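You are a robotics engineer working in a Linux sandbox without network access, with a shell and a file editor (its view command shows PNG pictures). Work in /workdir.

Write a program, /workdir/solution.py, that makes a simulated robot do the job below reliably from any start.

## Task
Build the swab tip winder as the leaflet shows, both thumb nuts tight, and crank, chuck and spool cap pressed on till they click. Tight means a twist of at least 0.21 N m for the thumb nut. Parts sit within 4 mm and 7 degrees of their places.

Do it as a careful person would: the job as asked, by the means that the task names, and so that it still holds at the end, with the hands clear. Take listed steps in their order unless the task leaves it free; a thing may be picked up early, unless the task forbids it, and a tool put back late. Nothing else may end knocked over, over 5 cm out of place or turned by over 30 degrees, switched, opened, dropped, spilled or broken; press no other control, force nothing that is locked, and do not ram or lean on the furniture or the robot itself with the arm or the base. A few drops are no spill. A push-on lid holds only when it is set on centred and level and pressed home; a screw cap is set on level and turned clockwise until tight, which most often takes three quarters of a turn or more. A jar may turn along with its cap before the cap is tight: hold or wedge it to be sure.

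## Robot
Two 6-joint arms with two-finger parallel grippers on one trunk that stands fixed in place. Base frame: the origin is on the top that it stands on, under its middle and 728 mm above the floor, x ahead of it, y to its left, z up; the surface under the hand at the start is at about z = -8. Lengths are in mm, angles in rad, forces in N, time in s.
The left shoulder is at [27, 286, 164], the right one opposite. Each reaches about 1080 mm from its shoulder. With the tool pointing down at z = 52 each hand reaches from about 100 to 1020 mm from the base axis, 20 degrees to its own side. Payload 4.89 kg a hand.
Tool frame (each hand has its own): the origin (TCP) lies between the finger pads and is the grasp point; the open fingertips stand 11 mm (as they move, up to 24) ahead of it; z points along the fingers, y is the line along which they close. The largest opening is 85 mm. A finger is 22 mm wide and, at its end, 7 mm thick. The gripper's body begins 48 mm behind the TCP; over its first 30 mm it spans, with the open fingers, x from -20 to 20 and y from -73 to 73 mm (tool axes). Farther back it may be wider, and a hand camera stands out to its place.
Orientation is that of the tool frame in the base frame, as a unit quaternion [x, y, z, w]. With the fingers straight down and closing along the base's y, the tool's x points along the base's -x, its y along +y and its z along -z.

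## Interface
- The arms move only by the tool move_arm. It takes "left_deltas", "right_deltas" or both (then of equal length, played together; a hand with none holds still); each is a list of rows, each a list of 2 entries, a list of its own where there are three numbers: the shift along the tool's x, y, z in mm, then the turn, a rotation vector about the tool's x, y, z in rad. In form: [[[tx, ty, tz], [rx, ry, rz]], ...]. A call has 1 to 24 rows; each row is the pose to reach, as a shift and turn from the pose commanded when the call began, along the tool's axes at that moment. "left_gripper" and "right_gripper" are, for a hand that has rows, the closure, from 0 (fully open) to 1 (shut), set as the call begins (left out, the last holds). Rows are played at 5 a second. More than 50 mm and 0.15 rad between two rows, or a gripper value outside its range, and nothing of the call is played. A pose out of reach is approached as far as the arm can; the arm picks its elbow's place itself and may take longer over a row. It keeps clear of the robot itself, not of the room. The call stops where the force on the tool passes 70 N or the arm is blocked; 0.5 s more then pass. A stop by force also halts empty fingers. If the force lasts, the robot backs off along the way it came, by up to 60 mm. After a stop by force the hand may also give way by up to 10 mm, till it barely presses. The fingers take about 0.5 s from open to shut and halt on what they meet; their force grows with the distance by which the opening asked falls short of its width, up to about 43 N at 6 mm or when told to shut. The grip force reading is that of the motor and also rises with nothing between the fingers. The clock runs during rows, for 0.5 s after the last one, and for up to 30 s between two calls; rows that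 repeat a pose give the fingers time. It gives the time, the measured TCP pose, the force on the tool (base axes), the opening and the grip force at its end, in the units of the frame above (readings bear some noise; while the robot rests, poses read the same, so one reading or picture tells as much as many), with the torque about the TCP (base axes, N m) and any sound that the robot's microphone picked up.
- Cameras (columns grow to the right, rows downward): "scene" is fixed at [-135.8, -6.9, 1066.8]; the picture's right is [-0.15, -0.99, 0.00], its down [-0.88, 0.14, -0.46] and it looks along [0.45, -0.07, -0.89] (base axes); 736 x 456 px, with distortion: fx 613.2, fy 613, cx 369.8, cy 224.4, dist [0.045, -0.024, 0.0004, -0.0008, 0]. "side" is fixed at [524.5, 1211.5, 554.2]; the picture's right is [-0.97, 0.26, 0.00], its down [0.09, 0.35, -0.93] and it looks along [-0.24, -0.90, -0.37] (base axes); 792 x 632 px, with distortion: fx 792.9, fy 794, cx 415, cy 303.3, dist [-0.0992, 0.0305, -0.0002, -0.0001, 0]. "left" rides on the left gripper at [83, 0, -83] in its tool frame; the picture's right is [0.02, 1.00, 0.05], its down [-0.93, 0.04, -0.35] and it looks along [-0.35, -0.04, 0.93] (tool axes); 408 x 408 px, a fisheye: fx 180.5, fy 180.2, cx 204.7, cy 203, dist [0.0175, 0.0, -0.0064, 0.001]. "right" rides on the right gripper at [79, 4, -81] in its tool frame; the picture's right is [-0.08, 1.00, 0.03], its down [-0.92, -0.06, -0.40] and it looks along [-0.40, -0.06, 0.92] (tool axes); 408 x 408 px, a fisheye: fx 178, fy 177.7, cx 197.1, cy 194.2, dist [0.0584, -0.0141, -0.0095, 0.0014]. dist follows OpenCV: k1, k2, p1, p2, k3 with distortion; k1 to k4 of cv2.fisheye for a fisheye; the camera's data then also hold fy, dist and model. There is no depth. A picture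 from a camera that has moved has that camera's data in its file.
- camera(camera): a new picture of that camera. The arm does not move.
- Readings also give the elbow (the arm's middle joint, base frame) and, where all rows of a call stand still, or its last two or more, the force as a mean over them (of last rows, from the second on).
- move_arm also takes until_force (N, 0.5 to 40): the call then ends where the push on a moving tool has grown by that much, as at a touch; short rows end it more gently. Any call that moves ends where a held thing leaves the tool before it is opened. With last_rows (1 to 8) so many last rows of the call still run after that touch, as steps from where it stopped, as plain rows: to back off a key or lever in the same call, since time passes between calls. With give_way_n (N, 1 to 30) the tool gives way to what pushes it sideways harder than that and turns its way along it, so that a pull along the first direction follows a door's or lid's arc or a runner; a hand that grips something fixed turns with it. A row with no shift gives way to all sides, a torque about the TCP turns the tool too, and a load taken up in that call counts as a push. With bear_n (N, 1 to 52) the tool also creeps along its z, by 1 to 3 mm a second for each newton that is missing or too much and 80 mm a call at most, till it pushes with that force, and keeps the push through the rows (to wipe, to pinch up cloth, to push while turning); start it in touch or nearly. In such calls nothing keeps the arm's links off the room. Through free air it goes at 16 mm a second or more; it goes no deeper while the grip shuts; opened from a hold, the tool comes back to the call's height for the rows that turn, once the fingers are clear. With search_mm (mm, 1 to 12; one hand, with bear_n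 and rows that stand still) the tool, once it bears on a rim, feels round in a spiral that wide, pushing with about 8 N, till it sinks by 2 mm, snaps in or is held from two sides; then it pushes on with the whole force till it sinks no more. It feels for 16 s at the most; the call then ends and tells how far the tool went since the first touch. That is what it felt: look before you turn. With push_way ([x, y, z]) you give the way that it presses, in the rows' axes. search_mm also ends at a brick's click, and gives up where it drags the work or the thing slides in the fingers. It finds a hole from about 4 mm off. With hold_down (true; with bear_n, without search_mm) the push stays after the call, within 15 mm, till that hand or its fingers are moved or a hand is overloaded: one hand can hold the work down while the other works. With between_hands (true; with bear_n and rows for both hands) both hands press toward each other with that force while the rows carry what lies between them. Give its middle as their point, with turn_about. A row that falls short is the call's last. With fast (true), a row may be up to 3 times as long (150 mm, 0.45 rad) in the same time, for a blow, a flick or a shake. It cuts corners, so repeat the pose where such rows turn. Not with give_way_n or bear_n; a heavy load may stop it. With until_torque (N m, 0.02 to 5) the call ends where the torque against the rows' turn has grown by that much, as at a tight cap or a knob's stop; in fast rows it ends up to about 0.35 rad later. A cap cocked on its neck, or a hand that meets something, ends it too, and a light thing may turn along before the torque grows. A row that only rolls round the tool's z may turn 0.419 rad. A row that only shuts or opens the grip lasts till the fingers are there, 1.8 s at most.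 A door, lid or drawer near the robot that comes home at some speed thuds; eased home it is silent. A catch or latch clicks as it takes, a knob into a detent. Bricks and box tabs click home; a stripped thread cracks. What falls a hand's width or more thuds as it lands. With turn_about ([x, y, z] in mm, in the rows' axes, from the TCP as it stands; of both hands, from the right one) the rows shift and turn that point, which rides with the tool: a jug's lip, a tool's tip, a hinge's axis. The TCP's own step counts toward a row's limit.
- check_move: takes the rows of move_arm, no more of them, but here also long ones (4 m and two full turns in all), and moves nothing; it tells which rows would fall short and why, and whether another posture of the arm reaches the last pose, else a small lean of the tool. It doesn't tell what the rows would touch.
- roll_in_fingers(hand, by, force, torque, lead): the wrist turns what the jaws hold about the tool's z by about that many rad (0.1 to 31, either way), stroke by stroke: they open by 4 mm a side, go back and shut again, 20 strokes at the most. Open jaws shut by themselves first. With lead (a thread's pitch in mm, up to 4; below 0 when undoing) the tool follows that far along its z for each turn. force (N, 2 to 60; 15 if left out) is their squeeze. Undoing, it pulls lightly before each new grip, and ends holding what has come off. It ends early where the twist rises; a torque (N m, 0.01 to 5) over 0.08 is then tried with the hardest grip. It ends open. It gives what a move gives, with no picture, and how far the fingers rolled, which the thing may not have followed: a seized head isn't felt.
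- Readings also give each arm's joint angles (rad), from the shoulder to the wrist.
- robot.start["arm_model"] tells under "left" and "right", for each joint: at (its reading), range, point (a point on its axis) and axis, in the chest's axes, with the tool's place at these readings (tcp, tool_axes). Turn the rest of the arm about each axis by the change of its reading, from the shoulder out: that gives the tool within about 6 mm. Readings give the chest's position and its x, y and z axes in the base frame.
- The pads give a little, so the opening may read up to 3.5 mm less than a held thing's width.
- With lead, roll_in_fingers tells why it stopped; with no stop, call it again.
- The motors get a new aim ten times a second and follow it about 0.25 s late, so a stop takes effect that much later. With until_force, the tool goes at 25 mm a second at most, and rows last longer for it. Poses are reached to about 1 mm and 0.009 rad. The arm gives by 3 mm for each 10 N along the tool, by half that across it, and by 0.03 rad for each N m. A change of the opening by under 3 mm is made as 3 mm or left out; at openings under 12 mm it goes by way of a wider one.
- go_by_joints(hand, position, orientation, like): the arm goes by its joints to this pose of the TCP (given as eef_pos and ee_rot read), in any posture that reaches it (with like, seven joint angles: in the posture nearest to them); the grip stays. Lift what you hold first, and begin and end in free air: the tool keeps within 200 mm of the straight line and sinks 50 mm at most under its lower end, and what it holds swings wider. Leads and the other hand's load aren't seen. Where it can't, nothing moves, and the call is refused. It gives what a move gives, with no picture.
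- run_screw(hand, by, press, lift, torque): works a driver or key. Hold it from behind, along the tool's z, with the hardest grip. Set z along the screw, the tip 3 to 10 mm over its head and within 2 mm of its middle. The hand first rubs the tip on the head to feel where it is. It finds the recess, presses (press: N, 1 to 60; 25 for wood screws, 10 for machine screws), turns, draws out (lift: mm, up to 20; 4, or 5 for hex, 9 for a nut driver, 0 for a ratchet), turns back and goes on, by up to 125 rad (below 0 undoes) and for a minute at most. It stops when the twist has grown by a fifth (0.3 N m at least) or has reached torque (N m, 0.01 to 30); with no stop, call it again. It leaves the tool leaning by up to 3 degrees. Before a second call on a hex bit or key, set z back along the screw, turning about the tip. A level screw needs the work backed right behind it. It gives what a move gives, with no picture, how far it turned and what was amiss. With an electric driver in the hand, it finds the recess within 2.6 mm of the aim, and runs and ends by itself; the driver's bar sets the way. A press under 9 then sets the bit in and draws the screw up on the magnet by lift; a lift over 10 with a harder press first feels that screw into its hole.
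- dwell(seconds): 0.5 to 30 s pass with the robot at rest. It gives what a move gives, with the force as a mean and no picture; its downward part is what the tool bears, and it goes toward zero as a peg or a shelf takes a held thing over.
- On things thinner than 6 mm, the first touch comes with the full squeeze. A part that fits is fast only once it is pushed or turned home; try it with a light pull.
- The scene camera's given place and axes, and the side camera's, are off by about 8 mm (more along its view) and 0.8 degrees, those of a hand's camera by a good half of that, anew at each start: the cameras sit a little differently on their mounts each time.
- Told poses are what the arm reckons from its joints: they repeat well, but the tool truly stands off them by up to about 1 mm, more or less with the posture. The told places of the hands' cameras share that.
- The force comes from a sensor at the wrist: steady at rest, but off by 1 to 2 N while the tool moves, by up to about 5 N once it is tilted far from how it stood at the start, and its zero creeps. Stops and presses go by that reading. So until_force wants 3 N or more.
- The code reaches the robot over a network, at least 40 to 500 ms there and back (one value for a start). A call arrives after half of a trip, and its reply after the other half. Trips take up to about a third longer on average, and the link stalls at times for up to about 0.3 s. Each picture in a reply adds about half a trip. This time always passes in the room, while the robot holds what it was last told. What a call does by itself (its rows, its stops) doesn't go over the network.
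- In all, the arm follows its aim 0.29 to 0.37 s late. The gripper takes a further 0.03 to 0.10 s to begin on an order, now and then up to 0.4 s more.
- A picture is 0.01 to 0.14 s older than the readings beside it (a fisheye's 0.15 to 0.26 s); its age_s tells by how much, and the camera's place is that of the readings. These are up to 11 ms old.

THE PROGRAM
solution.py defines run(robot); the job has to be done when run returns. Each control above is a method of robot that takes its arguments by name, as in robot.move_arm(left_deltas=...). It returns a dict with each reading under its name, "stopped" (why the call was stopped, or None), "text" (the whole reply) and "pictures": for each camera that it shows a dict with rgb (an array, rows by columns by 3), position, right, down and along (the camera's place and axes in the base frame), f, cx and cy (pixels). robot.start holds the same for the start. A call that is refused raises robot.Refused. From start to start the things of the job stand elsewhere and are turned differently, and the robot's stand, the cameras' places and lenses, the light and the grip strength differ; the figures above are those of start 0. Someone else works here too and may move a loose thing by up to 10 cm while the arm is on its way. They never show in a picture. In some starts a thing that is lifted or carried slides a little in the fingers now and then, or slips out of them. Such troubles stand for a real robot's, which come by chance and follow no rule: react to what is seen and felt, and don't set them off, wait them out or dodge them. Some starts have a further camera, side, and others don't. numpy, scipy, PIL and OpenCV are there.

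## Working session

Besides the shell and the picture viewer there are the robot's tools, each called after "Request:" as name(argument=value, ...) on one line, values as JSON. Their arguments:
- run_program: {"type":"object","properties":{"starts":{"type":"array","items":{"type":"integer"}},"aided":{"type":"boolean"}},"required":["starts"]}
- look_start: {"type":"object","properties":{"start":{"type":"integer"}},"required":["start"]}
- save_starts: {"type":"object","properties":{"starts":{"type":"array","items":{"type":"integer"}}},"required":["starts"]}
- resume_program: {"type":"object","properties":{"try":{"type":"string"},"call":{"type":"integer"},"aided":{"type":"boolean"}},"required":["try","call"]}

Start 0 reads:
time_s: 0.0
left_eef_pos: [536.4, 163.8, 315.1]
left_ee_rot: [0.001, 1.0, 0.0, 0.0]
left_force: [0.0, 0.0, 0.0]
left_moment: [0.0, 0.0, 0.0]
left_grip_width: 85.1
left_gripper_force: 0.1
left_joint angles: [0.243, 0.079, 0.0, 1.571, 1.649, 1.571, 0.241]
left_elbow: [91.0, 404.9, 588.0]
right_eef_pos: [500.7, -251.8, 296.4]
right_ee_rot: [0.0, 1.0, 0.0, -0.001]
right_force: [0.0, 0.0, 0.0]
right_moment: [0.0, 0.0, 0.0]
right_grip_width: 85.1
right_gripper_force: 0.0
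right_joint angles: [0.077, -0.086, 0.0, 1.78, 1.695, 1.571, 0.075]
right_elbow: [23.0, -416.0, 587.0]
chest position: [0.2, -0.0, 164.0]
chest axes: [[1.0, 0.0, 0.0], [0.0, 1.0, 0.0], [0.0, 0.0, 1.0]]
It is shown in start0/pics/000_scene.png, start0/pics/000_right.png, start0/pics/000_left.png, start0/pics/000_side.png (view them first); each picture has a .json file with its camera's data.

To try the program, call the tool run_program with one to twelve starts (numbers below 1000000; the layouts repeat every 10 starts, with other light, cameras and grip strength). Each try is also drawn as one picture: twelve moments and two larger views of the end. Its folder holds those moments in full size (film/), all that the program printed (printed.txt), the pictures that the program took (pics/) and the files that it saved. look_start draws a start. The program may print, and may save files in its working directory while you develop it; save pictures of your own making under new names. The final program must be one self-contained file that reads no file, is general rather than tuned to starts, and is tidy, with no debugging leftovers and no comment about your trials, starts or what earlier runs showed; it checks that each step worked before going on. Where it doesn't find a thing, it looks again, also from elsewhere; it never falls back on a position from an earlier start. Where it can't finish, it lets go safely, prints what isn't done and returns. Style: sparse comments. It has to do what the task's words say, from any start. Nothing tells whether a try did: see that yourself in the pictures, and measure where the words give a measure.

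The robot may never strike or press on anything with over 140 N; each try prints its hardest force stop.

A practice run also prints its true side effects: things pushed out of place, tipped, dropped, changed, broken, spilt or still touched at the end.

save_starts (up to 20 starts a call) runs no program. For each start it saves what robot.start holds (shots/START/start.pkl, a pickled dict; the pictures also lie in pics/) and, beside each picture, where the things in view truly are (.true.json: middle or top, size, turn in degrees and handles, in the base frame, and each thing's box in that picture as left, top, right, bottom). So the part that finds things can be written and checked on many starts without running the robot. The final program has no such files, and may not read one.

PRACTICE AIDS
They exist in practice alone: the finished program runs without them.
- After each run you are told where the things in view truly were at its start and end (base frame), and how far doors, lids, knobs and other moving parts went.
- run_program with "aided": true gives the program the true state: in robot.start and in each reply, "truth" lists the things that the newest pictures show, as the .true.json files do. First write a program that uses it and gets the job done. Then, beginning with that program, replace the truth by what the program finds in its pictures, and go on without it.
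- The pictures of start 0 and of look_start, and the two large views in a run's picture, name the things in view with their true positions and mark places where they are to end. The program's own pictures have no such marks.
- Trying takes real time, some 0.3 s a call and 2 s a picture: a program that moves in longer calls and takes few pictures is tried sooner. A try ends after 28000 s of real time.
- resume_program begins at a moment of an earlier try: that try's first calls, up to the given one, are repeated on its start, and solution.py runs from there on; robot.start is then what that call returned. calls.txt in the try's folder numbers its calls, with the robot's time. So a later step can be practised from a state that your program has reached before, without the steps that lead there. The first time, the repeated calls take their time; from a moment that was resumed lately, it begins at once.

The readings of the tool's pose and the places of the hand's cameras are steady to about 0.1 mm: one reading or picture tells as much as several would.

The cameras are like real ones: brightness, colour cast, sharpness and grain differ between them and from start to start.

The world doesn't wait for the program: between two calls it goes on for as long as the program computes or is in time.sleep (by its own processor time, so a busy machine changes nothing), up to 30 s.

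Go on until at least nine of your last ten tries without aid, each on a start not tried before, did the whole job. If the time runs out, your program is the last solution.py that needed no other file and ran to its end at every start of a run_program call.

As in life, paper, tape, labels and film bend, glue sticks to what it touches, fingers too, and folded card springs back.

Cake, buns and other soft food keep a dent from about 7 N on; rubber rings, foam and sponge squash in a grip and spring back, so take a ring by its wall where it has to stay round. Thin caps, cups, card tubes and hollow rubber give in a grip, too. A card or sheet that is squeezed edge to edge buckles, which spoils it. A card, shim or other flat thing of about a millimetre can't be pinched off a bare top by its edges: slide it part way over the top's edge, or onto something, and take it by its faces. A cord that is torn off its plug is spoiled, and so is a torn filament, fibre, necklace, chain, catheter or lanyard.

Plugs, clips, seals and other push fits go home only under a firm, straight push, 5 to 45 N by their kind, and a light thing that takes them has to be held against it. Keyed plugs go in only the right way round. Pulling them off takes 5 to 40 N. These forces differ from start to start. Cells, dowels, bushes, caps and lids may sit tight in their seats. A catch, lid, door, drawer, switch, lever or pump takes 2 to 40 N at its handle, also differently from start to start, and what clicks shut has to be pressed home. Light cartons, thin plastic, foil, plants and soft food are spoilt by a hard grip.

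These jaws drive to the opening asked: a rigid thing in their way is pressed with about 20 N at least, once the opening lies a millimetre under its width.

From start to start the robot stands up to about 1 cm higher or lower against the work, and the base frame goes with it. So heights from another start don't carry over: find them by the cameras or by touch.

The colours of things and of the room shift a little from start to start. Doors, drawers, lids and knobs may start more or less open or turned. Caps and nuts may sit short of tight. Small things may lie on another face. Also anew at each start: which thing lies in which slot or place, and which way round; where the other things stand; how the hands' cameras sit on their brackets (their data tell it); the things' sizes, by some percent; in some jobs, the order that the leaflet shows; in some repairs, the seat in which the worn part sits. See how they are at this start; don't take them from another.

```bash
cd /workdir; ls -laR . | head -50; cat start0/pics/*.json; nproc; free -g; python3 -V
```

```text
.:
total 16
drwxr-xr-x  4 agent agent 4096 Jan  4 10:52 .
drwxr-xr-x 22 root  root  4096 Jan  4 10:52 ..
drwxr-xr-x  2 agent agent 4096 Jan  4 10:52 pics
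drwxr-xr-x  3 agent agent 4096 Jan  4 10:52 start0

./pics:
total 8
drwxr-xr-x 2 agent agent 4096 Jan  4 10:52 .
drwxr-xr-x 4 agent agent 4096 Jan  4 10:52 ..

./start0:
total 12
drwxr-xr-x 3 agent agent 4096 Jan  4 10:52 .
drwxr-xr-x 4 agent agent 4096 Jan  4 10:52 ..
drwxr-xr-x 2 agent agent 4096 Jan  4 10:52 pics

./start0/pics:
total 1640
drwxr-xr-x 2 agent agent   4096 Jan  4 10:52 .
drwxr-xr-x 3 agent agent   4096 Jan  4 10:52 ..
-rw-r--r-- 1 agent agent    267 Jan  1  1970 000_left.json
-rw-r--r-- 1 agent agent 270021 Jan  1  1970 000_left.png
-rw-r--r-- 1 agent agent    274 Jan  1  1970 000_right.json
-rw-r--r-- 1 agent agent 254932 Jan  1  1970 000_right.png
-rw-r--r-- 1 agent agent    272 Jan  1  1970 000_scene.json
-rw-r--r-- 1 agent agent 438318 Jan  1  1970 000_scene.png
-rw-r--r-- 1 agent agent    276 Jan  1  1970 000_side.json
-rw-r--r-- 1 agent agent 681057 Jan  1  1970 000_side.png
{"position": [453.0, 164.5, 396.8], "right": [-0.0223, 0.9984, -0.0515], "down": [0.935, 0.039, 0.3525], "along": [0.3539, -0.0403, -0.9344], "f": 180.5, "cx": 204.7, "cy": 203.0, "fy": 180.2, "dist": [0.0175, 0.0, -0.0064, 0.001], "model": "fisheye", "age_s": 0.181}{"position": [421.7, -247.2, 377.7], "right": [0.0771, 0.9965, -0.0329], "down": [0.9161, -0.0578, 0.3966], "along": [0.3933, -0.0607, -0.9174], "f": 178.0, "cx": 197.1, "cy": 194.2, "fy": 177.7, "dist": [0.0584, -0.0141, -0.0095, 0.0014], "model": "fisheye", "age_s": 0.19}{"position": [-135.8, -6.9, 1066.8], "right": [-0.1543, -0.988, 0.0], "down": [-0.8788, 0.1372, -0.4571], "along": [0.4516, -0.0705, -0.8894], "f": 613.2, "cx": 369.8, "cy": 224.4, "fy": 613.0, "dist": [0.045, -0.024, 0.0004, -0.0008, 0], "model": "radial", "age_s": 0.03}{"position": [524.5, 1211.5, 554.2], "right": [-0.9666, 0.2564, 0.0], "down":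 [0.0941, 0.3549, -0.9302], "along": [-0.2385, -0.8991, -0.3672], "f": 792.9, "cx": 415.0, "cy": 303.3, "fy": 794.0, "dist": [-0.0992, 0.0305, -0.0002, -0.0001, 0], "model": "radial", "age_s": 0.024}2
               total        used        free      shared  buff/cache   available
Mem:               3           0           3           0           0           3
Swap:              0           0           0
Python 3.13.15
```

View /workdir/start0/pics/000_scene.png

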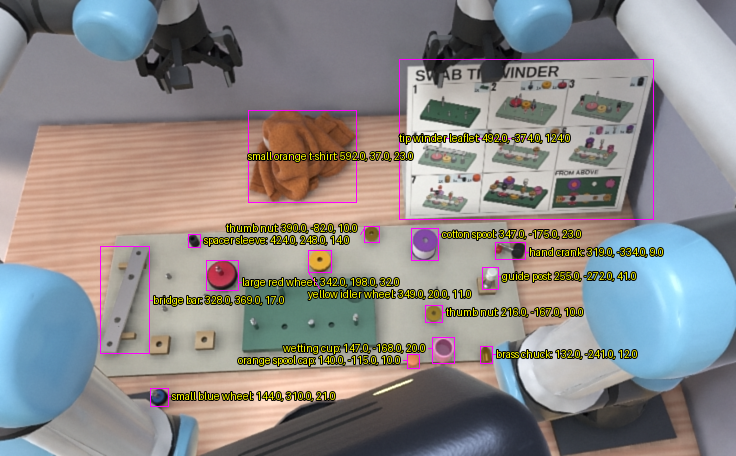

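View /workdir/start0/pics/000_right.png

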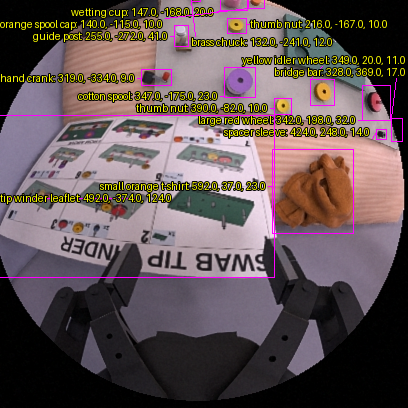

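View /workdir/start0/pics/000_left.png

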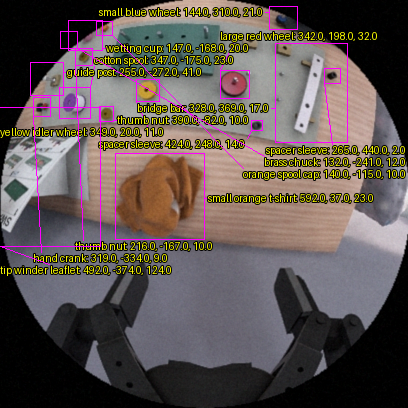

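View /workdir/start0/pics/000_side.png

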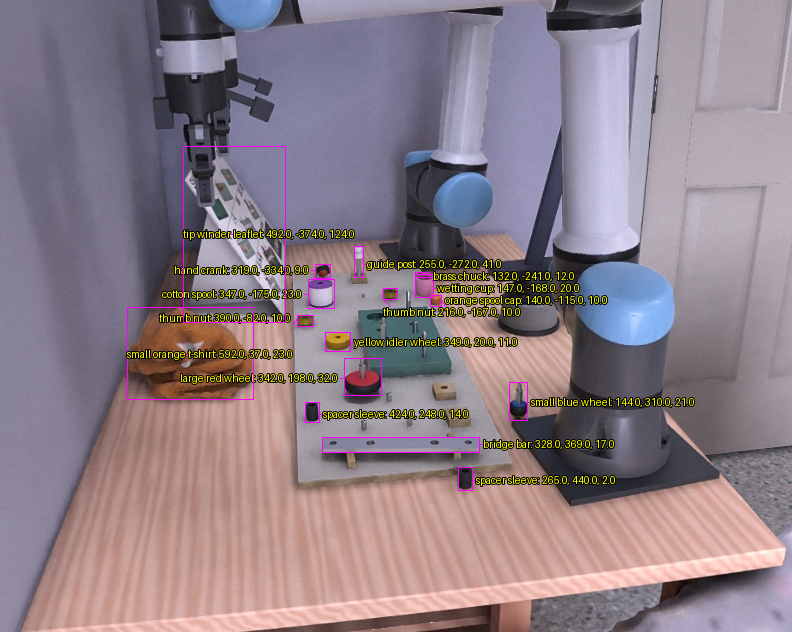

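Request:
save_starts(starts=[0,1,2,3,4,5,6,7,8,9,10,11,12,13,14,15,16,17,18,19])

```text
shots/0: start.pkl, pics/000_scene.true.json, pics/000_right.true.json, pics/000_left.true.json, pics/000_side.true.json
shots/1: start.pkl, pics/000_scene.true.json, pics/000_right.true.json, pics/000_left.true.json, pics/000_side.true.json
shots/2: start.pkl, pics/000_scene.true.json, pics/000_right.true.json, pics/000_left.true.json, pics/000_side.true.json
shots/3: start.pkl, pics/000_scene.true.json, pics/000_right.true.json, pics/000_left.true.json, pics/000_side.true.json
shots/4: start.pkl, pics/000_scene.true.json, pics/000_right.true.json, pics/000_left.true.json, pics/000_side.true.json
shots/5: start.pkl, pics/000_scene.true.json, pics/000_right.true.json, pics/000_left.true.json, pics/000_side.true.json
shots/6: start.pkl, pics/000_scene.true.json, pics/000_right.true.json, pics/000_left.true.json, pics/000_side.true.json
shots/7: start.pkl, pics/000_scene.true.json, pics/000_right.true.json, pics/000_left.true.json, pics/000_side.true.json
shots/8: start.pkl, pics/000_scene.true.json, pics/000_right.true.json, pics/000_left.true.json, pics/000_side.true.json
shots/9: start.pkl, pics/000_scene.true.json, pics/000_right.true.json, pics/000_left.true.json, pics/000_side.true.json
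shots/10: start.pkl, pics/000_scene.true.json, pics/000_right.true.json, pics/000_left.true.json, pics/000_side.true.json
shots/11: start.pkl, pics/000_scene.true.json, pics/000_right.true.json, pics/000_left.true.json, pics/000_side.true.json
shots/12: start.pkl, pics/000_scene.true.json, pics/000_right.true.json, pics/000_left.true.json, pics/000_side.true.json
shots/13: start.pkl, pics/000_scene.true.json, pics/000_right.true.json, pics/000_left.true.json, pics/000_side.true.json
shots/14: start.pkl, pics/000_scene.true.json, pics/000_right.true.json, pics/000_left.true.json, pics/000_side.true.json
shots/15: start.pkl, pics/000_scene.true.json, pics/000_right.true.json, pics/000_left.true.json, pics/000_side.true.json
shots/16: start.pkl, pics/000_scene.true.json, pics/000_right.true.json, pics/000_left.true.json, pics/000_side.true.json
shots/17: start.pkl, pics/000_scene.true.json, pics/000_right.true.json, pics/000_left.true.json, pics/000_side.true.json
shots/18: start.pkl, pics/000_scene.true.json, pics/000_right.true.json, pics/000_left.true.json, pics/000_side.true.json
shots/19: start.pkl, pics/000_scene.true.json, pics/000_right.true.json, pics/000_left.true.json, pics/000_side.true.json
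```

```bash
cd /workdir; ls shots/0 shots/0/pics; cat shots/0/pics/000_side.true.json; echo; python3 -c "
import pickle
d=pickle.load(open('shots/0/start.pkl','rb'))
for k,v in d.items():
    if k!='pictures': print(k, v)
for k,v in d['pictures'].items():
    print(k,{a:(b if a!='rgb' else b.shape) for a,b in v.items()})
"; pip list 2>/dev/null; which gcc g++ cc
```

```text
shots/0:
pics
start.pkl

shots/0/pics:
000_left.json
000_left.png
000_left.true.json
000_right.json
000_right.png
000_right.true.json
000_scene.json
000_scene.png
000_scene.true.json
000_side.json
000_side.png
000_side.true.json
{"time_s": 0.0, "things": [{"name": "large red wheel", "centre": [342.0, 198.0, 32.0], "size": [53.0, 53.0, 58.0], "yaw": -13.0, "tilt": 0, "foot_top_z": [3.0, 61.0], "box": [344, 358, 381, 395]}, {"name": "yellow idler wheel", "centre": [349.0, 20.0, 11.0], "size": [41.0, 41.0, 15.0], "yaw": -39.0, "tilt": 0, "foot_top_z": [3.0, 18.0], "box": [325, 332, 350, 351]}, {"name": "small blue wheel", "centre": [144.0, 310.0, 21.0], "size": [25.0, 25.0, 58.0], "yaw": 9.0, "tilt": 0, "foot_top_z": [-8.0, 50.0], "box": [509, 382, 527, 420]}, {"name": "spacer sleeve", "centre": [424.0, 248.0, 14.0], "size": [17.0, 16.0, 21.0], "yaw": 37.0, "tilt": 0, "foot_top_z": [3.0, 24.0], "box": [305, 402, 319, 422]}, {"name": "spacer sleeve", "centre": [265.0, 440.0, 2.0], "size": [17.0, 16.0, 21.0], "yaw": -149.0, "tilt": 0, "foot_top_z": [-8.0, 13.0], "box": [458, 467, 472, 490]}, {"name": "bridge bar", "centre": [328.0, 369.0, 17.0], "size": [198.0, 27.0, 6.0], "yaw": 165.0, "tilt": 0, "foot_top_z": [15.0, 20.0], "box": [322, 437, 479, 452]}, {"name": "cotton spool", "centre": [347.0, -175.0, 23.0], "size": [46.0, 43.0, 40.0], "yaw": -160.0, "tilt": 0, "foot_top_z": [3.0, 43.0], "box": [308,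 279, 334, 308]}, {"name": "guide post", "centre": [255.0, -272.0, 41.0], "size": [17.0, 17.0, 70.0], "yaw": 11.0, "tilt": 0, "foot_top_z": [6.0, 76.0], "box": [354, 246, 363, 277]}, {"name": "wetting cup", "centre": [147.0, -168.0, 20.0], "size": [34.0, 34.0, 34.0], "yaw": -99.0, "tilt": 0, "foot_top_z": [3.0, 37.0], "box": [415, 274, 433, 297]}, {"name": "thumb nut", "centre": [216.0, -167.0, 10.0], "size": [29.0, 27.0, 13.0], "yaw": 61.0, "tilt": 0, "foot_top_z": [3.0, 17.0], "box": [383, 288, 397, 299]}, {"name": "thumb nut", "centre": [390.0, -82.0, 10.0], "size": [29.0, 27.0, 13.0], "yaw": -112.0, "tilt": 0, "foot_top_z": [3.0, 17.0], "box": [297, 315, 313, 326]}, {"name": "hand crank", "centre": [319.0, -334.0, 9.0], "size": [52.0, 23.0, 37.0], "yaw": -125.0, "tilt": 68, "foot_top_z": [-9.0, 26.0], "box": [315, 264, 330, 278]}, {"name": "brass chuck", "centre": [132.0, -241.0, 12.0], "size": [17.0, 17.0, 27.0], "yaw": -6.0, "tilt": 90, "foot_top_z": [3.0, 20.0], "box": [415, 272, 429, 277]}, {"name": "orange spool cap", "centre": [140.0, -115.0, 10.0], "size": [21.0, 21.0, 14.0], "yaw": 69.0, "tilt": 0, "foot_top_z": [3.0, 17.0], "box": [430, 295, 441, 306]}, {"name": "tip winder leaflet", "centre": [492.0, -374.0, 124.0], "size": [420.0, 193.0, 265.0], "yaw": -96.0, "tilt": 0, "foot_top_z": [-8.0, 257.0], "box": [183, 146, 285, 322]}, {"name": "small orange t-shirt", "centre": [592.0, 37.0, 23.0], "corners": [[626.0, -86.0, 0.0], [685.0, -19.0, -7.0], [533.0, 142.0, -5.0], [497.0, 98.0, -5.0]], "top_z": 103.0, "own_corners": [[513.0, 39.0, -7.0], [586.0, 41.0, -7.0], [630.0, -67.0, -7.0], [546.0, 118.0, -7.0]], "lies_open": 0.21, "neck": [673.0, 4.0, -3.0], "box": [127, 307, 253, 399]}]}
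stopped None
text time_s: 0.0
left_eef_pos: [536.4, 163.8, 315.1]
left_ee_rot: [0.001, 1.0, 0.0, 0.0]
left_force: [0.0, 0.0, 0.0]
left_moment: [0.0, 0.0, 0.0]
left_grip_width: 85.1
left_gripper_force: 0.1
left_joint angles: [0.243, 0.079, 0.0, 1.571, 1.649, 1.571, 0.241]
left_elbow: [91.0, 404.9, 588.0]
right_eef_pos: [500.7, -251.8, 296.4]
right_ee_rot: [0.0, 1.0, 0.0, -0.001]
right_force: [0.0, 0.0, 0.0]
right_moment: [0.0, 0.0, 0.0]
right_grip_width: 85.1
right_gripper_force: 0.0
right_joint angles: [0.077, -0.086, 0.0, 1.78, 1.695, 1.571, 0.075]
right_elbow: [23.0, -416.0, 587.0]
chest position: [0.2, -0.0, 164.0]
chest axes: [[1.0, 0.0, 0.0], [0.0, 1.0, 0.0], [0.0, 0.0, 1.0]]
time_s 0.0
left_eef_pos [536.4, 163.8, 315.1]
left_ee_rot [0.001, 1.0, 0.0, 0.0]
left_force [0.0, 0.0, 0.0]
left_moment [0.0, 0.0, 0.0]
left_grip_width 85.1
left_gripper_force 0.1
left_joint angles [0.243, 0.079, 0.0, 1.571, 1.649, 1.571, 0.241]
left_elbow [91.0, 404.9, 588.0]
right_eef_pos [500.7, -251.8, 296.4]
right_ee_rot [0.0, 1.0, 0.0, -0.001]
right_force [0.0, 0.0, 0.0]
right_moment [0.0, 0.0, 0.0]
right_grip_width 85.1
right_gripper_force 0.0
right_joint angles [0.077, -0.086, 0.0, 1.78, 1.695, 1.571, 0.075]
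right_elbow [23.0, -416.0, 587.0]
chest position [0.2, -0.0, 164.0]
chest axes [[1.0, 0.0, 0.0], [0.0, 1.0, 0.0], [0.0, 0.0, 1.0]]
arm_model {'left': {'at': [0.2426, 0.07802, 0.0, 1.57062, 1.64846, 1.56992, 0.24155], 'range': [[-2.96706, 2.96706], [-1.65806, 1.95477], [0.0, 0.0], [0.03491, 2.86234], [-1.15192, 4.76475], [-2.96706, 2.96706], [-3.05433, 3.05433]], 'point': [[60.0, 420.0, 0.0], [26.9, 286.0, 0.0], [26.9, 286.0, 0.0], [90.5, 405.2, 423.7], [469.9, 311.4, 393.2], [439.4, 188.1, 393.2], [536.4, 164.0, 293.2]], 'axis': [[0.0, 0.0, -1.0], [0.2402, 0.9707, 0.0], [0.0, 0.0, 0.0], [0.2402, 0.9707, 0.0], [-0.2402, -0.9707, 0.0], [0.9707, -0.2402, -0.0002], [0.0004, 0.0008, 1.0]], 'slides': [False, False, False, False, False, False, False], 'tcp': [536.4, 163.9, 151.2], 'tool_axes': [[-1.0, 0.001, 0.0004], [0.001, 1.0, -0.0008], [-0.0004, -0.0008, -1.0]]}, 'right': {'at': [0.07627, -0.08517, 0.0, 1.78093, 1.69384, 1.57097, 0.07557], 'range': [[-2.96706, 2.96706], [-1.65806, 1.95477], [0.0, 0.0], [0.03491, 2.86234], [-1.15192, 4.76475], [-2.96706, 2.96706], [-3.05433, 3.05433]], 'point': [[60.0, -420.0, 0.0], [49.5, -282.4, 0.0], [49.5, -282.4, 0.0], [23.5, -415.8, 423.5], [411.3, -386.2, 374.6], [401.6, -259.5, 374.6], [501.1, -252.0, 274.4]], 'axis': [[0.0, 0.0, 1.0], [-0.0761, 0.9971, 0.0], [0.0, 0.0, 0.0], [-0.0761, 0.9971, 0.0], [0.0761, -0.9971, 0.0], [-0.9971, -0.0761, 0.0019], [-0.0019, -0.0004, -1.0]], 'slides': [False, False, False, False, False, False, False], 'tcp': [500.8, -252.0, 132.4], 'tool_axes': [[-1.0, -0.0006, 0.0019], [-0.0006, 1.0, -0.0004], [-0.0019, -0.0004, -1.0]]}}
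scene {'position': array([-135.8,   -6.9, 1066.8]), 'right': array([-0.1543, -0.988 ,  0.    ]), 'down': array([-0.8788,  0.1372, -0.4571]), 'along': array([ 0.4516, -0.0705, -0.8894]), 'f': 613.2, 'cx': 369.8, 'cy': 224.4, 'fy': 613.0, 'dist': array([ 0.045 , -0.024 ,  0.0004, -0.0008,  0.    ]), 'model': 'radial', 'age_s': 0.03, 'rgb': (456, 736, 3)}
right {'position': array([ 421.7, -247.2,  377.7]), 'right': array([ 0.0771,  0.9965, -0.0329]), 'down': array([ 0.9161, -0.0578,  0.3966]), 'along': array([ 0.3933, -0.0607, -0.9174]), 'f': 178.0, 'cx': 197.1, 'cy': 194.2, 'fy': 177.7, 'dist': array([ 0.0584, -0.0141, -0.0095,  0.0014]), 'model': 'fisheye', 'age_s': 0.19, 'rgb': (408, 408, 3)}
left {'position': array([453. , 164.5, 396.8]), 'right': array([-0.0223,  0.9984, -0.0515]), 'down': array([0.935 , 0.039 , 0.3525]), 'along': array([ 0.3539, -0.0403, -0.9344]), 'f': 180.5, 'cx': 204.7, 'cy': 203.0, 'fy': 180.2, 'dist': array([ 0.0175,  0.    , -0.0064,  0.001 ]), 'model': 'fisheye', 'age_s': 0.181, 'rgb': (408, 408, 3)}
side {'position': array([ 524.5, 1211.5,  554.2]), 'right': array([-0.9666,  0.2564,  0.    ]), 'down': array([ 0.0941,  0.3549, -0.9302]), 'along': array([-0.2385, -0.8991, -0.3672]), 'f': 792.9, 'cx': 415.0, 'cy': 303.3, 'fy': 794.0, 'dist': array([-0.0992,  0.0305, -0.0002, -0.0001,  0.    ]), 'model': 'radial', 'age_s': 0.024, 'rgb': (632, 792, 3)}which: no gcc in (/usr/local/sbin:/usr/local/bin:/usr/sbin:/usr/bin:/sbin:/bin)
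which: no g++ in (/usr/local/sbin:/usr/local/bin:/usr/sbin:/usr/bin:/sbin:/bin)
which: no cc in (/usr/local/sbin:/usr/local/bin:/usr/sbin:/usr/bin:/sbin:/bin)
```

```bash
cd /workdir; python3 -c "
import numpy, scipy, cv2, PIL
print(numpy.__version__, scipy.__version__, cv2.__version__, PIL.__version__)
import pkgutil
print([m.name for m in pkgutil.iter_modules() if 'site-packages' in str(m.module_finder)])
"
mkdir -p tmp; python3 -c "
import cv2, numpy as np
for g,rng in enumerate([range(0,6),range(6,12),range(12,18)]):
    ims=[cv2.imread(f'shots/{i}/pics/000_scene.png') for i in rng]
    print([i.shape for i in ims])
    ims=[cv2.resize(i,(736,456)) for i in ims]
    cv2.imwrite(f'tmp/sc{g}.png',np.vstack([np.hstack(ims[k:k+2]) for k in (0,2,4)]))
"
```

```text
2.3.5 1.16.1 4.12.0 12.3.0
['OpenGL', 'PIL', 'absl', 'etils', 'fsspec', 'glfw', 'importlib_resources', 'mujoco', 'numpy', 'scipy', 'typing_extensions', 'zipp']
[(456, 736, 3), (456, 736, 3), (456, 736, 3), (456, 736, 3), (456, 736, 3), (456, 736, 3)]
[(456, 736, 3), (456, 736, 3), (456, 736, 3), (456, 736, 3), (456, 736, 3), (456, 736, 3)]
[(456, 736, 3), (456, 736, 3), (456, 736, 3), (456, 736, 3), (456, 736, 3), (456, 736, 3)]
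```

View /workdir/tmp/sc0.png

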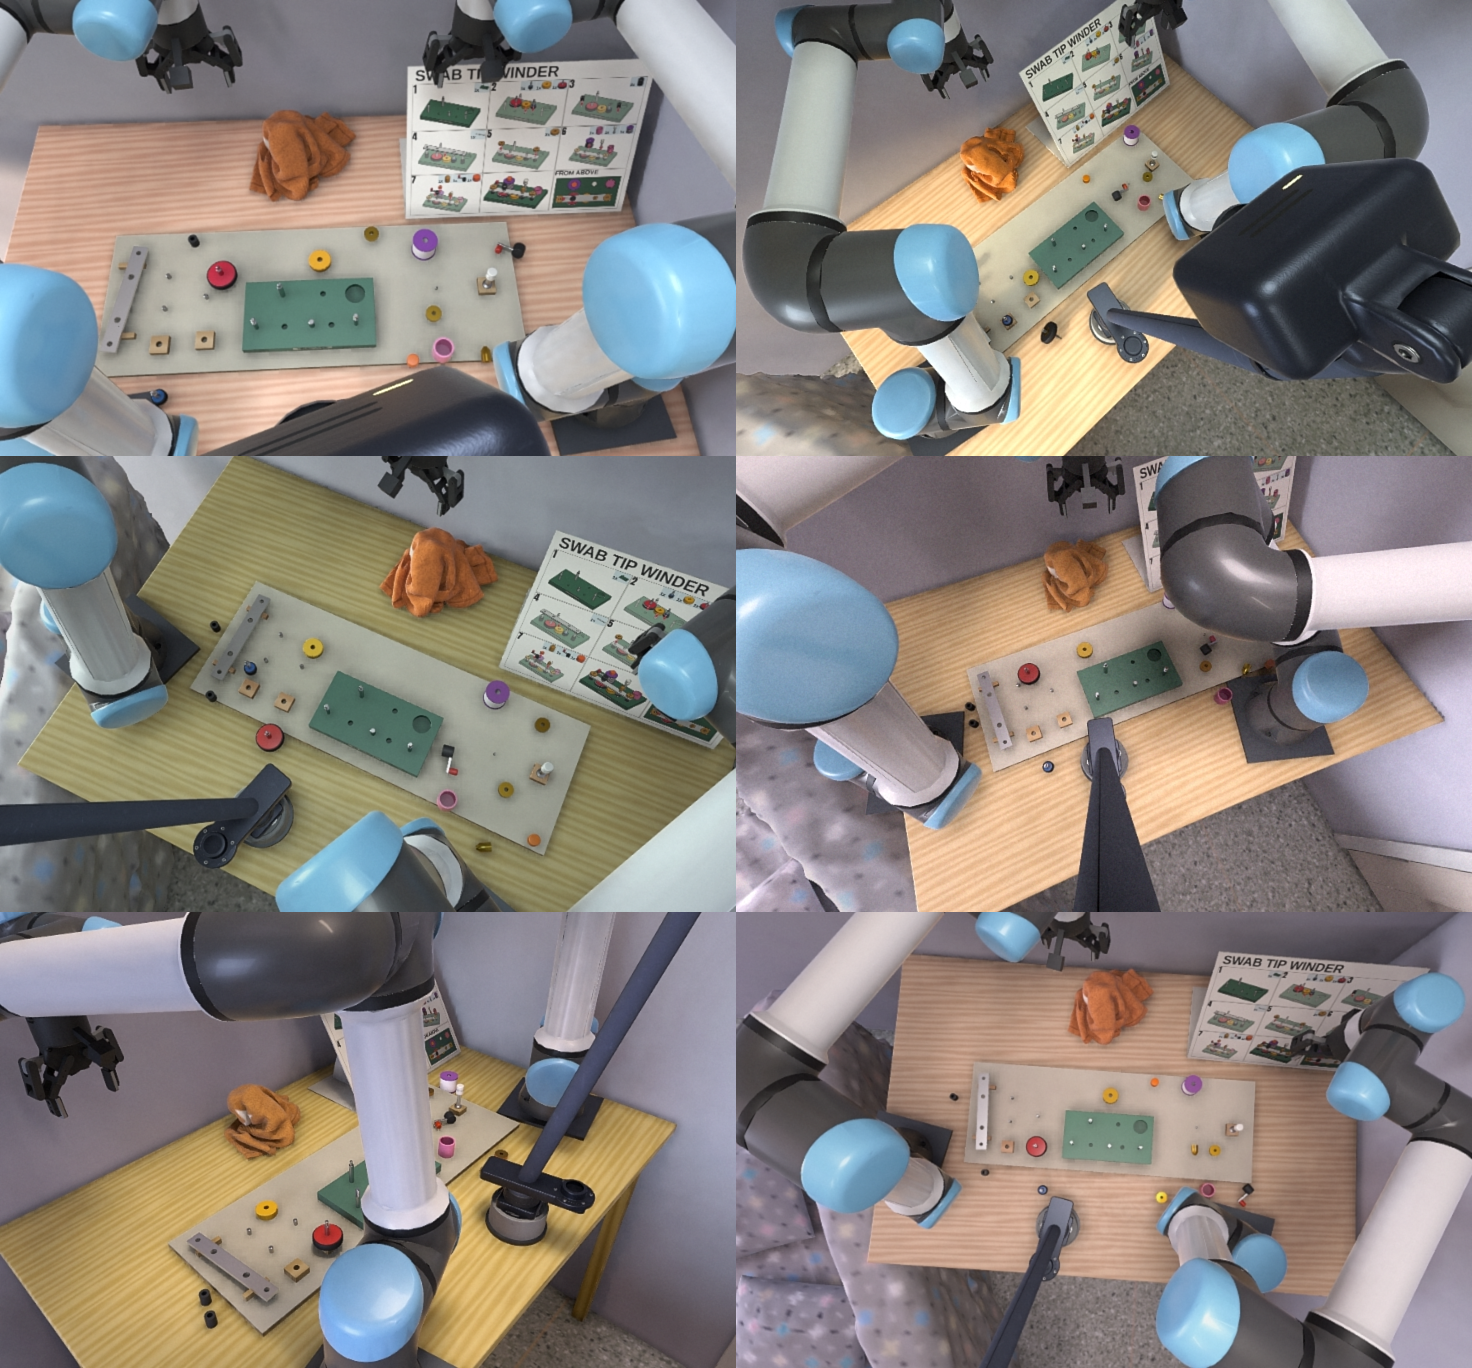

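View /workdir/tmp/sc1.png

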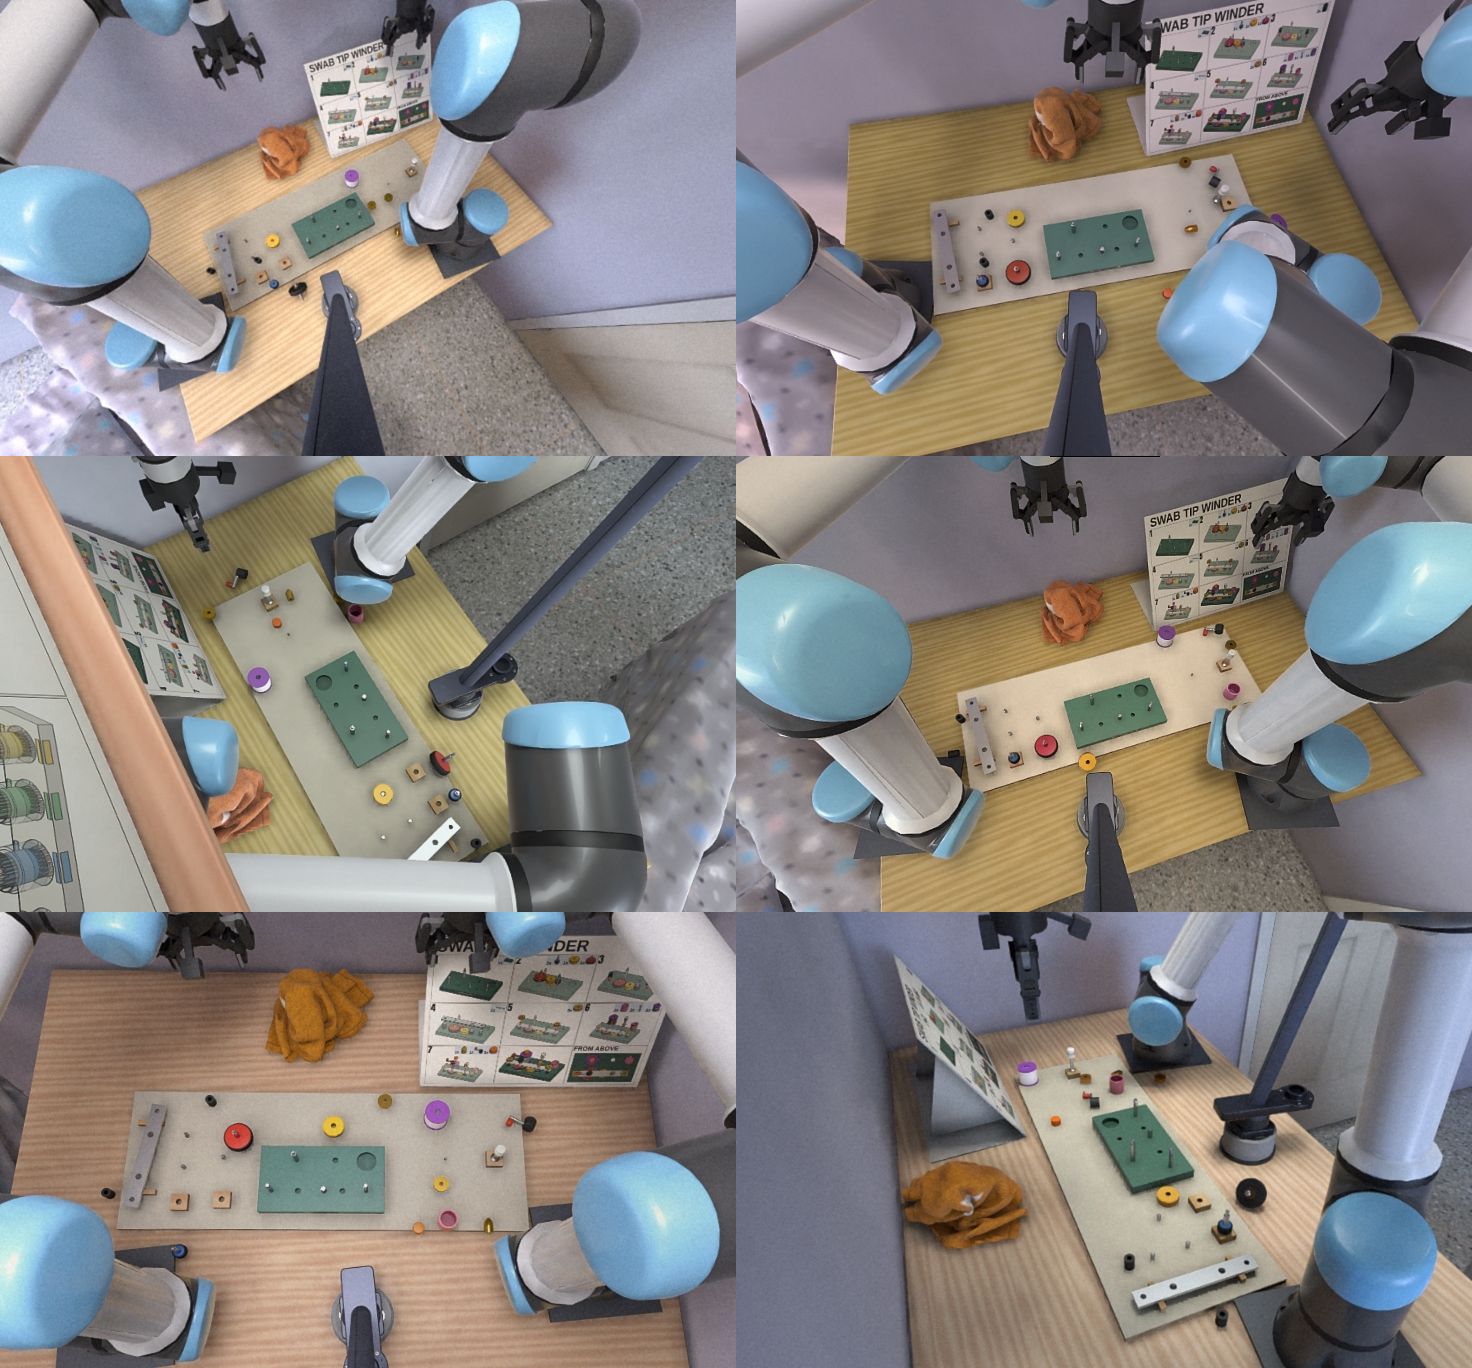

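```bash
cd /workdir; cat > tmp/tab.py <<'E'
import json,glob,sys,pickle
from collections import defaultdict
D=defaultdict(list)
for i in range(20):
    seen=set()
    for f in glob.glob(f'shots/{i}/pics/*.true.json'):
        for t in json.load(open(f))['things']:
            k=(t['name'],tuple(t['centre']))
            if k in seen: continue
            seen.add(k)
            D[t['name']].append((i%10,i,[int(x) for x in t['centre']],[int(x) for x in t.get('size',[])],t.get('yaw'),t.get('tilt'),t.get('foot_top_z')))
for n,v in D.items():
    if 'shirt' in n: continue
    print(n)
    for r in sorted(v): 
        if r[1]<10 or n in('large red wheel','hand crank'): print('  ',*r[1:])
E
python3 tmp/tab.py
```

```text
large red wheel
   0 [342, 198, 32] [53, 53, 58] -13.0 0 [3.0, 61.0]
   10 [342, 198, 32] [53, 53, 58] -13.0 0 [3.0, 61.0]
   1 [49, 139, 11] [53, 53, 57] 142.0 125 [-34.0, 57.0]
   11 [49, 139, 11] [53, 53, 57] 142.0 125 [-34.0, 57.0]
   2 [113, 85, 19] [52, 52, 57] 133.0 0 [-10.0, 47.0]
   12 [113, 85, 19] [52, 52, 57] 133.0 0 [-10.0, 47.0]
   3 [226, 159, 33] [54, 54, 58] -35.0 0 [4.0, 62.0]
   13 [226, 159, 33] [54, 54, 58] -35.0 0 [4.0, 62.0]
   4 [259, 233, 36] [53, 53, 58] -167.0 0 [7.0, 65.0]
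   14 [259, 233, 36] [53, 53, 58] -167.0 0 [7.0, 65.0]
   5 [175, 103, 32] [52, 52, 57] 156.0 0 [4.0, 61.0]
   15 [175, 103, 32] [52, 52, 57] 156.0 0 [4.0, 61.0]
   6 [73, 102, 11] [55, 55, 60] 100.0 126 [-33.0, 54.0]
   16 [73, 102, 11] [55, 55, 60] 100.0 126 [-33.0, 54.0]
   7 [130, 141, 35] [54, 54, 59] 102.0 0 [5.0, 65.0]
   17 [130, 141, 35] [54, 54, 59] 102.0 0 [5.0, 65.0]
   8 [94, 125, 27] [55, 55, 60] -76.0 57 [-16.0, 71.0]
   18 [94, 125, 27] [55, 55, 60] -76.0 57 [-16.0, 71.0]
   9 [161, 121, 37] [54, 54, 59] 82.0 0 [8.0, 67.0]
   19 [161, 121, 37] [54, 54, 59] 82.0 0 [8.0, 67.0]
yellow idler wheel
   0 [349, 20, 11] [41, 41, 15] -39.0 0 [3.0, 18.0]
   1 [199, 115, 12] [40, 40, 15] -15.0 0 [4.0, 19.0]
   2 [299, 144, 9] [40, 40, 15] -27.0 0 [2.0, 16.0]
   3 [278, 18, 11] [41, 41, 15] -179.0 0 [4.0, 19.0]
   4 [404, 225, 11] [41, 41, 15] 64.0 0 [4.0, 19.0]
   5 [350, -41, 9] [40, 40, 15] 74.0 0 [1.0, 16.0]
   6 [254, 136, 11] [43, 43, 16] 3.0 0 [3.0, 19.0]
   7 [264, 160, 10] [42, 42, 16] 11.0 0 [3.0, 18.0]
   8 [238, 140, 16] [42, 42, 16] -139.0 0 [8.0, 24.0]
   9 [124, 26, 10] [42, 42, 16] 15.0 32 [-8.0, 28.0]
small blue wheel
   0 [144, 310, 21] [25, 25, 58] 9.0 0 [-8.0, 50.0]
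   1 [133, 214, 36] [24, 24, 57] 154.0 0 [7.0, 64.0]
   2 [188, 205, 30] [24, 24, 57] 20.0 0 [2.0, 58.0]
   3 [1, 127, 22] [25, 25, 58] 14.0 0 [-8.0, 51.0]
   4 [174, 245, 21] [25, 25, 58] -118.0 0 [-8.0, 50.0]
   5 [75, 60, 19] [24, 24, 57] 92.0 0 [-10.0, 47.0]
   6 [118, 163, 33] [26, 26, 60] -31.0 0 [3.0, 64.0]
   7 [110, 216, 35] [25, 25, 59] 47.0 0 [5.0, 65.0]
   8 [104, 198, 38] [25, 25, 60] 104.0 0 [8.0, 68.0]
   9 [138, 196, 37] [25, 25, 59] -176.0 0 [8.0, 67.0]
spacer sleeve
   0 [265, 440, 2] [17, 16, 21] -149.0 0 [-8.0, 13.0]
   0 [424, 248, 14] [17, 16, 21] 37.0 0 [3.0, 24.0]
   1 [189, 353, 3] [17, 16, 21] 36.0 0 [-7.0, 14.0]
   1 [296, 239, 15] [17, 16, 21] 20.0 0 [4.0, 25.0]
   2 [101, 227, 12] [17, 16, 20] 19.0 0 [2.0, 22.0]
   2 [212, 331, 1] [17, 16, 20] 170.0 0 [-10.0, 11.0]
   3 [124, 297, 3] [17, 16, 21] 126.0 0 [-8.0, 13.0]
   3 [167, 307, 3] [17, 16, 21] -127.0 0 [-8.0, 13.0]
   4 [329, 447, 3] [17, 16, 21] 17.0 0 [-8.0, 13.0]
   4 [366, 422, 3] [17, 16, 21] -160.0 0 [-8.0, 13.0]
   5 [78, 212, 0] [17, 16, 20] -39.0 0 [-10.0, 11.0]
   5 [242, 344, 0] [17, 16, 20] -16.0 0 [-10.0, 11.0]
   6 [209, 194, 14] [18, 17, 22] 34.0 0 [3.0, 25.0]
   6 [232, 338, 2] [18, 17, 22] -45.0 0 [-9.0, 13.0]
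   7 [155, 220, 13] [17, 17, 21] -66.0 0 [3.0, 24.0]
   7 [272, 223, 13] [17, 17, 21] 4.0 0 [3.0, 24.0]
   8 [104, 298, 19] [18, 17, 22] -9.0 0 [8.0, 29.0]
   8 [174, 336, 7] [18, 17, 22] -162.0 0 [-4.0, 18.0]
   9 [166, 345, 1] [18, 17, 21] 6.0 90 [-10.0, 12.0]
   9 [249, 336, 15] [18, 17, 21] 146.0 0 [5.0, 26.0]
bridge bar
   0 [328, 369, 17] [198, 27, 6] 165.0 0 [15.0, 20.0]
   1 [208, 295, 18] [195, 26, 6] -172.0 0 [16.0, 21.0]
   2 [226, 269, 16] [194, 26, 6] -165.0 0 [13.0, 18.0]
   3 [149, 245, 18] [199, 27, 6] -164.0 0 [15.0, 21.0]
   4 [366, 360, 18] [198, 27, 6] -7.0 0 [15.0, 21.0]
   5 [225, 259, 15] [193, 26, 6] -166.0 0 [12.0, 18.0]
   6 [236, 281, 18] [206, 28, 6] -179.0 0 [15.0, 21.0]
   7 [183, 307, 17] [202, 27, 6] -162.0 0 [14.0, 20.0]
   8 [221, 282, 23] [204, 27, 6] -160.0 0 [20.0, 26.0]
   9 [205, 282, 19] [202, 27, 6] -161.0 0 [16.0, 22.0]
cotton spool
   0 [347, -175, 23] [46, 43, 40] -160.0 0 [3.0, 43.0]
   1 [409, -332, 24] [45, 43, 39] -137.0 0 [4.0, 44.0]
   2 [445, -192, 21] [45, 42, 39] 99.0 0 [2.0, 41.0]
   3 [397, -228, 24] [46, 44, 40] 165.0 0 [4.0, 44.0]
   4 [307, -374, 12] [46, 44, 40] -9.0 0 [-8.0, 32.0]
   5 [427, -232, 21] [45, 42, 39] 170.0 0 [1.0, 40.0]
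   6 [374, -174, 24] [47, 45, 42] -166.0 0 [3.0, 45.0]
   7 [252, -428, 19] [47, 44, 41] -162.0 23 [-10.0, 47.0]
   8 [396, -191, 28] [47, 45, 41] 111.0 0 [8.0, 49.0]
   9 [459, -207, 25] [47, 44, 41] -68.0 0 [5.0, 46.0]
guide post
   0 [255, -272, 41] [17, 17, 70] 11.0 0 [6.0, 76.0]
   1 [304, -333, 41] [17, 17, 68] -98.0 0 [7.0, 76.0]
   2 [377, -342, 38] [17, 17, 68] -76.0 0 [4.0, 72.0]
   3 [308, -383, 42] [17, 17, 70] -87.0 0 [7.0, 76.0]
   4 [237, -274, 41] [17, 17, 70] 14.0 0 [7.0, 76.0]
   5 [347, -360, 38] [17, 17, 68] -79.0 0 [4.0, 72.0]
   6 [336, -382, 42] [18, 18, 72] -81.0 0 [6.0, 79.0]
   7 [323, -314, 38] [17, 17, 71] -117.0 0 [3.0, 73.0]
   8 [312, -374, 47] [18, 18, 72] 8.0 0 [11.0, 82.0]
   9 [365, -354, 43] [18, 18, 71] -76.0 0 [8.0, 79.0]
wetting cup
   0 [147, -168, 20] [34, 34, 34] -99.0 0 [3.0, 37.0]
   1 [216, -243, 21] [34, 34, 34] -26.0 0 [4.0, 38.0]
   2 [229, -240, 18] [34, 34, 34] -108.0 0 [2.0, 35.0]
   3 [116, -302, 10] [34, 34, 34] 53.0 0 [-8.0, 27.0]
   4 [193, -112, 21] [34, 34, 34] 27.0 0 [4.0, 38.0]
   5 [184, -335, 7] [33, 33, 33] -24.0 0 [-10.0, 24.0]
   6 [191, -318, 21] [36, 36, 36] -148.0 0 [3.0, 39.0]
   7 [125, -276, 8] [35, 35, 35] -113.0 0 [-9.0, 26.0]
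   8 [135, -271, 14] [35, 35, 35] 158.0 0 [-4.0, 31.0]
   9 [281, -352, 22] [35, 35, 35] -84.0 0 [5.0, 40.0]
thumb nut
   0 [216, -167, 10] [29, 27, 13] 61.0 0 [3.0, 17.0]
   0 [390, -82, 10] [29, 27, 13] -112.0 0 [3.0, 17.0]
   1 [103, -277, 0] [28, 27, 13] -109.0 0 [-7.0, 6.0]
   1 [278, -300, 11] [28, 27, 13] -55.0 0 [4.0, 17.0]
   2 [313, -311, 8] [28, 27, 13] 125.0 0 [2.0, 15.0]
   2 [456, -293, 8] [28, 27, 13] 170.0 0 [2.0, 15.0]
   3 [196, -277, 11] [29, 27, 13] -86.0 0 [4.0, 17.0]
   3 [364, -369, 11] [29, 27, 13] 61.0 0 [4.0, 17.0]
   4 [91, -171, -1] [29, 27, 13] -104.0 0 [-8.0, 6.0]
   4 [330, -306, 10] [29, 27, 13] 173.0 0 [4.0, 17.0]
   5 [136, -232, -3] [28, 26, 13] 163.0 0 [-10.0, 3.0]
   5 [284, -330, 8] [28, 26, 13] 105.0 0 [1.0, 14.0]
   6 [262, -204, 10] [30, 28, 14] -26.0 0 [3.0, 17.0]
   6 [269, -267, 10] [30, 28, 14] 67.0 0 [3.0, 17.0]
   7 [221, -355, 9] [29, 28, 14] 163.0 0 [3.0, 16.0]
   7 [426, -248, 9] [29, 28, 14] -137.0 0 [3.0, 16.0]
   8 [154, -332, 5] [29, 28, 14] -104.0 22 [-8.0, 19.0]
   8 [452, -398, 15] [29, 28, 14] -18.0 0 [8.0, 22.0]
   9 [164, -312, 0] [29, 28, 14] -47.0 0 [-7.0, 7.0]
   9 [427, -384, 12] [29, 28, 14] -135.0 0 [5.0, 18.0]
hand crank
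   0 [319, -334, 9] [52, 23, 37] -125.0 68 [-9.0, 26.0]
   10 [319, -334, 9] [52, 23, 37] -125.0 68 [-9.0, 26.0]
   1 [281, -210, 13] [51, 23, 37] 82.0 91 [-2.0, 28.0]
   11 [281, -210, 13] [51, 23, 37] 82.0 91 [-2.0, 28.0]
   2 [293, -200, 10] [51, 22, 36] 25.0 91 [-5.0, 25.0]
   12 [293, -200, 10] [51, 22, 36] 25.0 91 [-5.0, 25.0]
   3 [253, -297, 13] [52, 23, 37] 110.0 91 [-2.0, 28.0]
   13 [253, -297, 13] [52, 23, 37] 110.0 91 [-2.0, 28.0]
   4 [241, -210, 14] [52, 23, 37] -136.0 92 [0.0, 28.0]
   14 [241, -210, 14] [52, 23, 37] -136.0 92 [0.0, 28.0]
   5 [197, -434, -1] [51, 22, 36] -34.0 91 [-16.0, 14.0]
   15 [197, -434, -1] [51, 22, 36] -34.0 91 [-16.0, 14.0]
   6 [260, -435, 13] [54, 24, 39] -85.0 91 [-3.0, 29.0]
   16 [260, -435, 13] [54, 24, 39] -85.0 91 [-3.0, 29.0]
   7 [387, -315, 12] [53, 23, 38] 148.0 91 [-4.0, 27.0]
   17 [387, -315, 12] [53, 23, 38] 148.0 91 [-4.0, 27.0]
   8 [365, -473, 5] [53, 24, 38] -130.0 91 [-10.0, 21.0]
   18 [365, -473, 5] [53, 24, 38] -130.0 91 [-10.0, 21.0]
   9 [478, -346, 14] [53, 23, 38] -109.0 91 [-2.0, 30.0]
   19 [478, -346, 14] [53, 23, 38] -109.0 91 [-2.0, 30.0]
brass chuck
   0 [132, -241, 12] [17, 17, 27] -6.0 90 [3.0, 20.0]
   1 [201, -301, 13] [17, 17, 26] 139.0 90 [4.0, 21.0]
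   2 [209, -339, -1] [17, 17, 26] -47.0 90 [-10.0, 7.0]
   3 [176, -372, 12] [17, 17, 27] -163.0 90 [4.0, 21.0]
   4 [101, -100, 1] [17, 17, 27] -45.0 90 [-8.0, 9.0]
   5 [272, -282, 10] [17, 17, 26] -167.0 90 [1.0, 18.0]
   6 [146, -247, 0] [18, 18, 28] -19.0 90 [-9.0, 9.0]
   7 [247, -247, 11] [17, 17, 27] -170.0 90 [1.0, 21.0]
   8 [262, -377, 17] [18, 18, 27] 176.0 90 [7.0, 27.0]
   9 [229, -357, 13] [18, 18, 27] -175.0 90 [5.0, 22.0]
orange spool cap
   0 [140, -115, 10] [21, 21, 14] 69.0 0 [3.0, 17.0]
   1 [366, -152, 11] [21, 21, 14] 164.0 0 [4.0, 18.0]
   2 [273, -399, 9] [20, 20, 14] 75.0 0 [2.0, 16.0]
   3 [184, -434, 11] [21, 21, 14] -31.0 0 [4.0, 18.0]
   4 [366, -177, 11] [21, 21, 14] 76.0 0 [4.0, 18.0]
   5 [414, -141, 8] [20, 20, 14] 45.0 0 [1.0, 15.0]
   6 [222, -437, 11] [22, 22, 15] -154.0 0 [3.0, 18.0]
   7 [97, -188, -2] [21, 21, 15] 153.0 0 [-9.0, 5.0]
   8 [314, -317, 15] [22, 22, 15] 25.0 0 [8.0, 23.0]
   9 [226, -424, 0] [21, 21, 15] -17.0 0 [-7.0, 8.0]
tip winder leaflet
   0 [492, -374, 124] [420, 193, 265] -96.0 0 [-8.0, 257.0]
   1 [564, -319, 126] [420, 193, 265] -79.0 0 [-7.0, 258.0]
   2 [657, -334, 123] [420, 193, 265] -74.0 0 [-10.0, 256.0]
   4 [487, -380, 125] [420, 193, 265] -100.0 0 [-8.0, 258.0]
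   5 [631, -397, 123] [420, 193, 265] -80.0 0 [-10.0, 256.0]
   6 [607, -343, 124] [420, 193, 265] -86.0 0 [-9.0, 257.0]
   8 [600, -385, 129] [420, 193, 265] -83.0 0 [-4.0, 261.0]
   9 [649, -358, 126] [420, 193, 265] -74.0 0 [-7.0, 258.0]
cream assembly board
   3 [229, -77, 5] [746, 268, 25] -75.0 0 [-8.0, 17.0]
   7 [249, -28, 4] [757, 272, 25] -78.0 0 [-9.0, 16.0]
```

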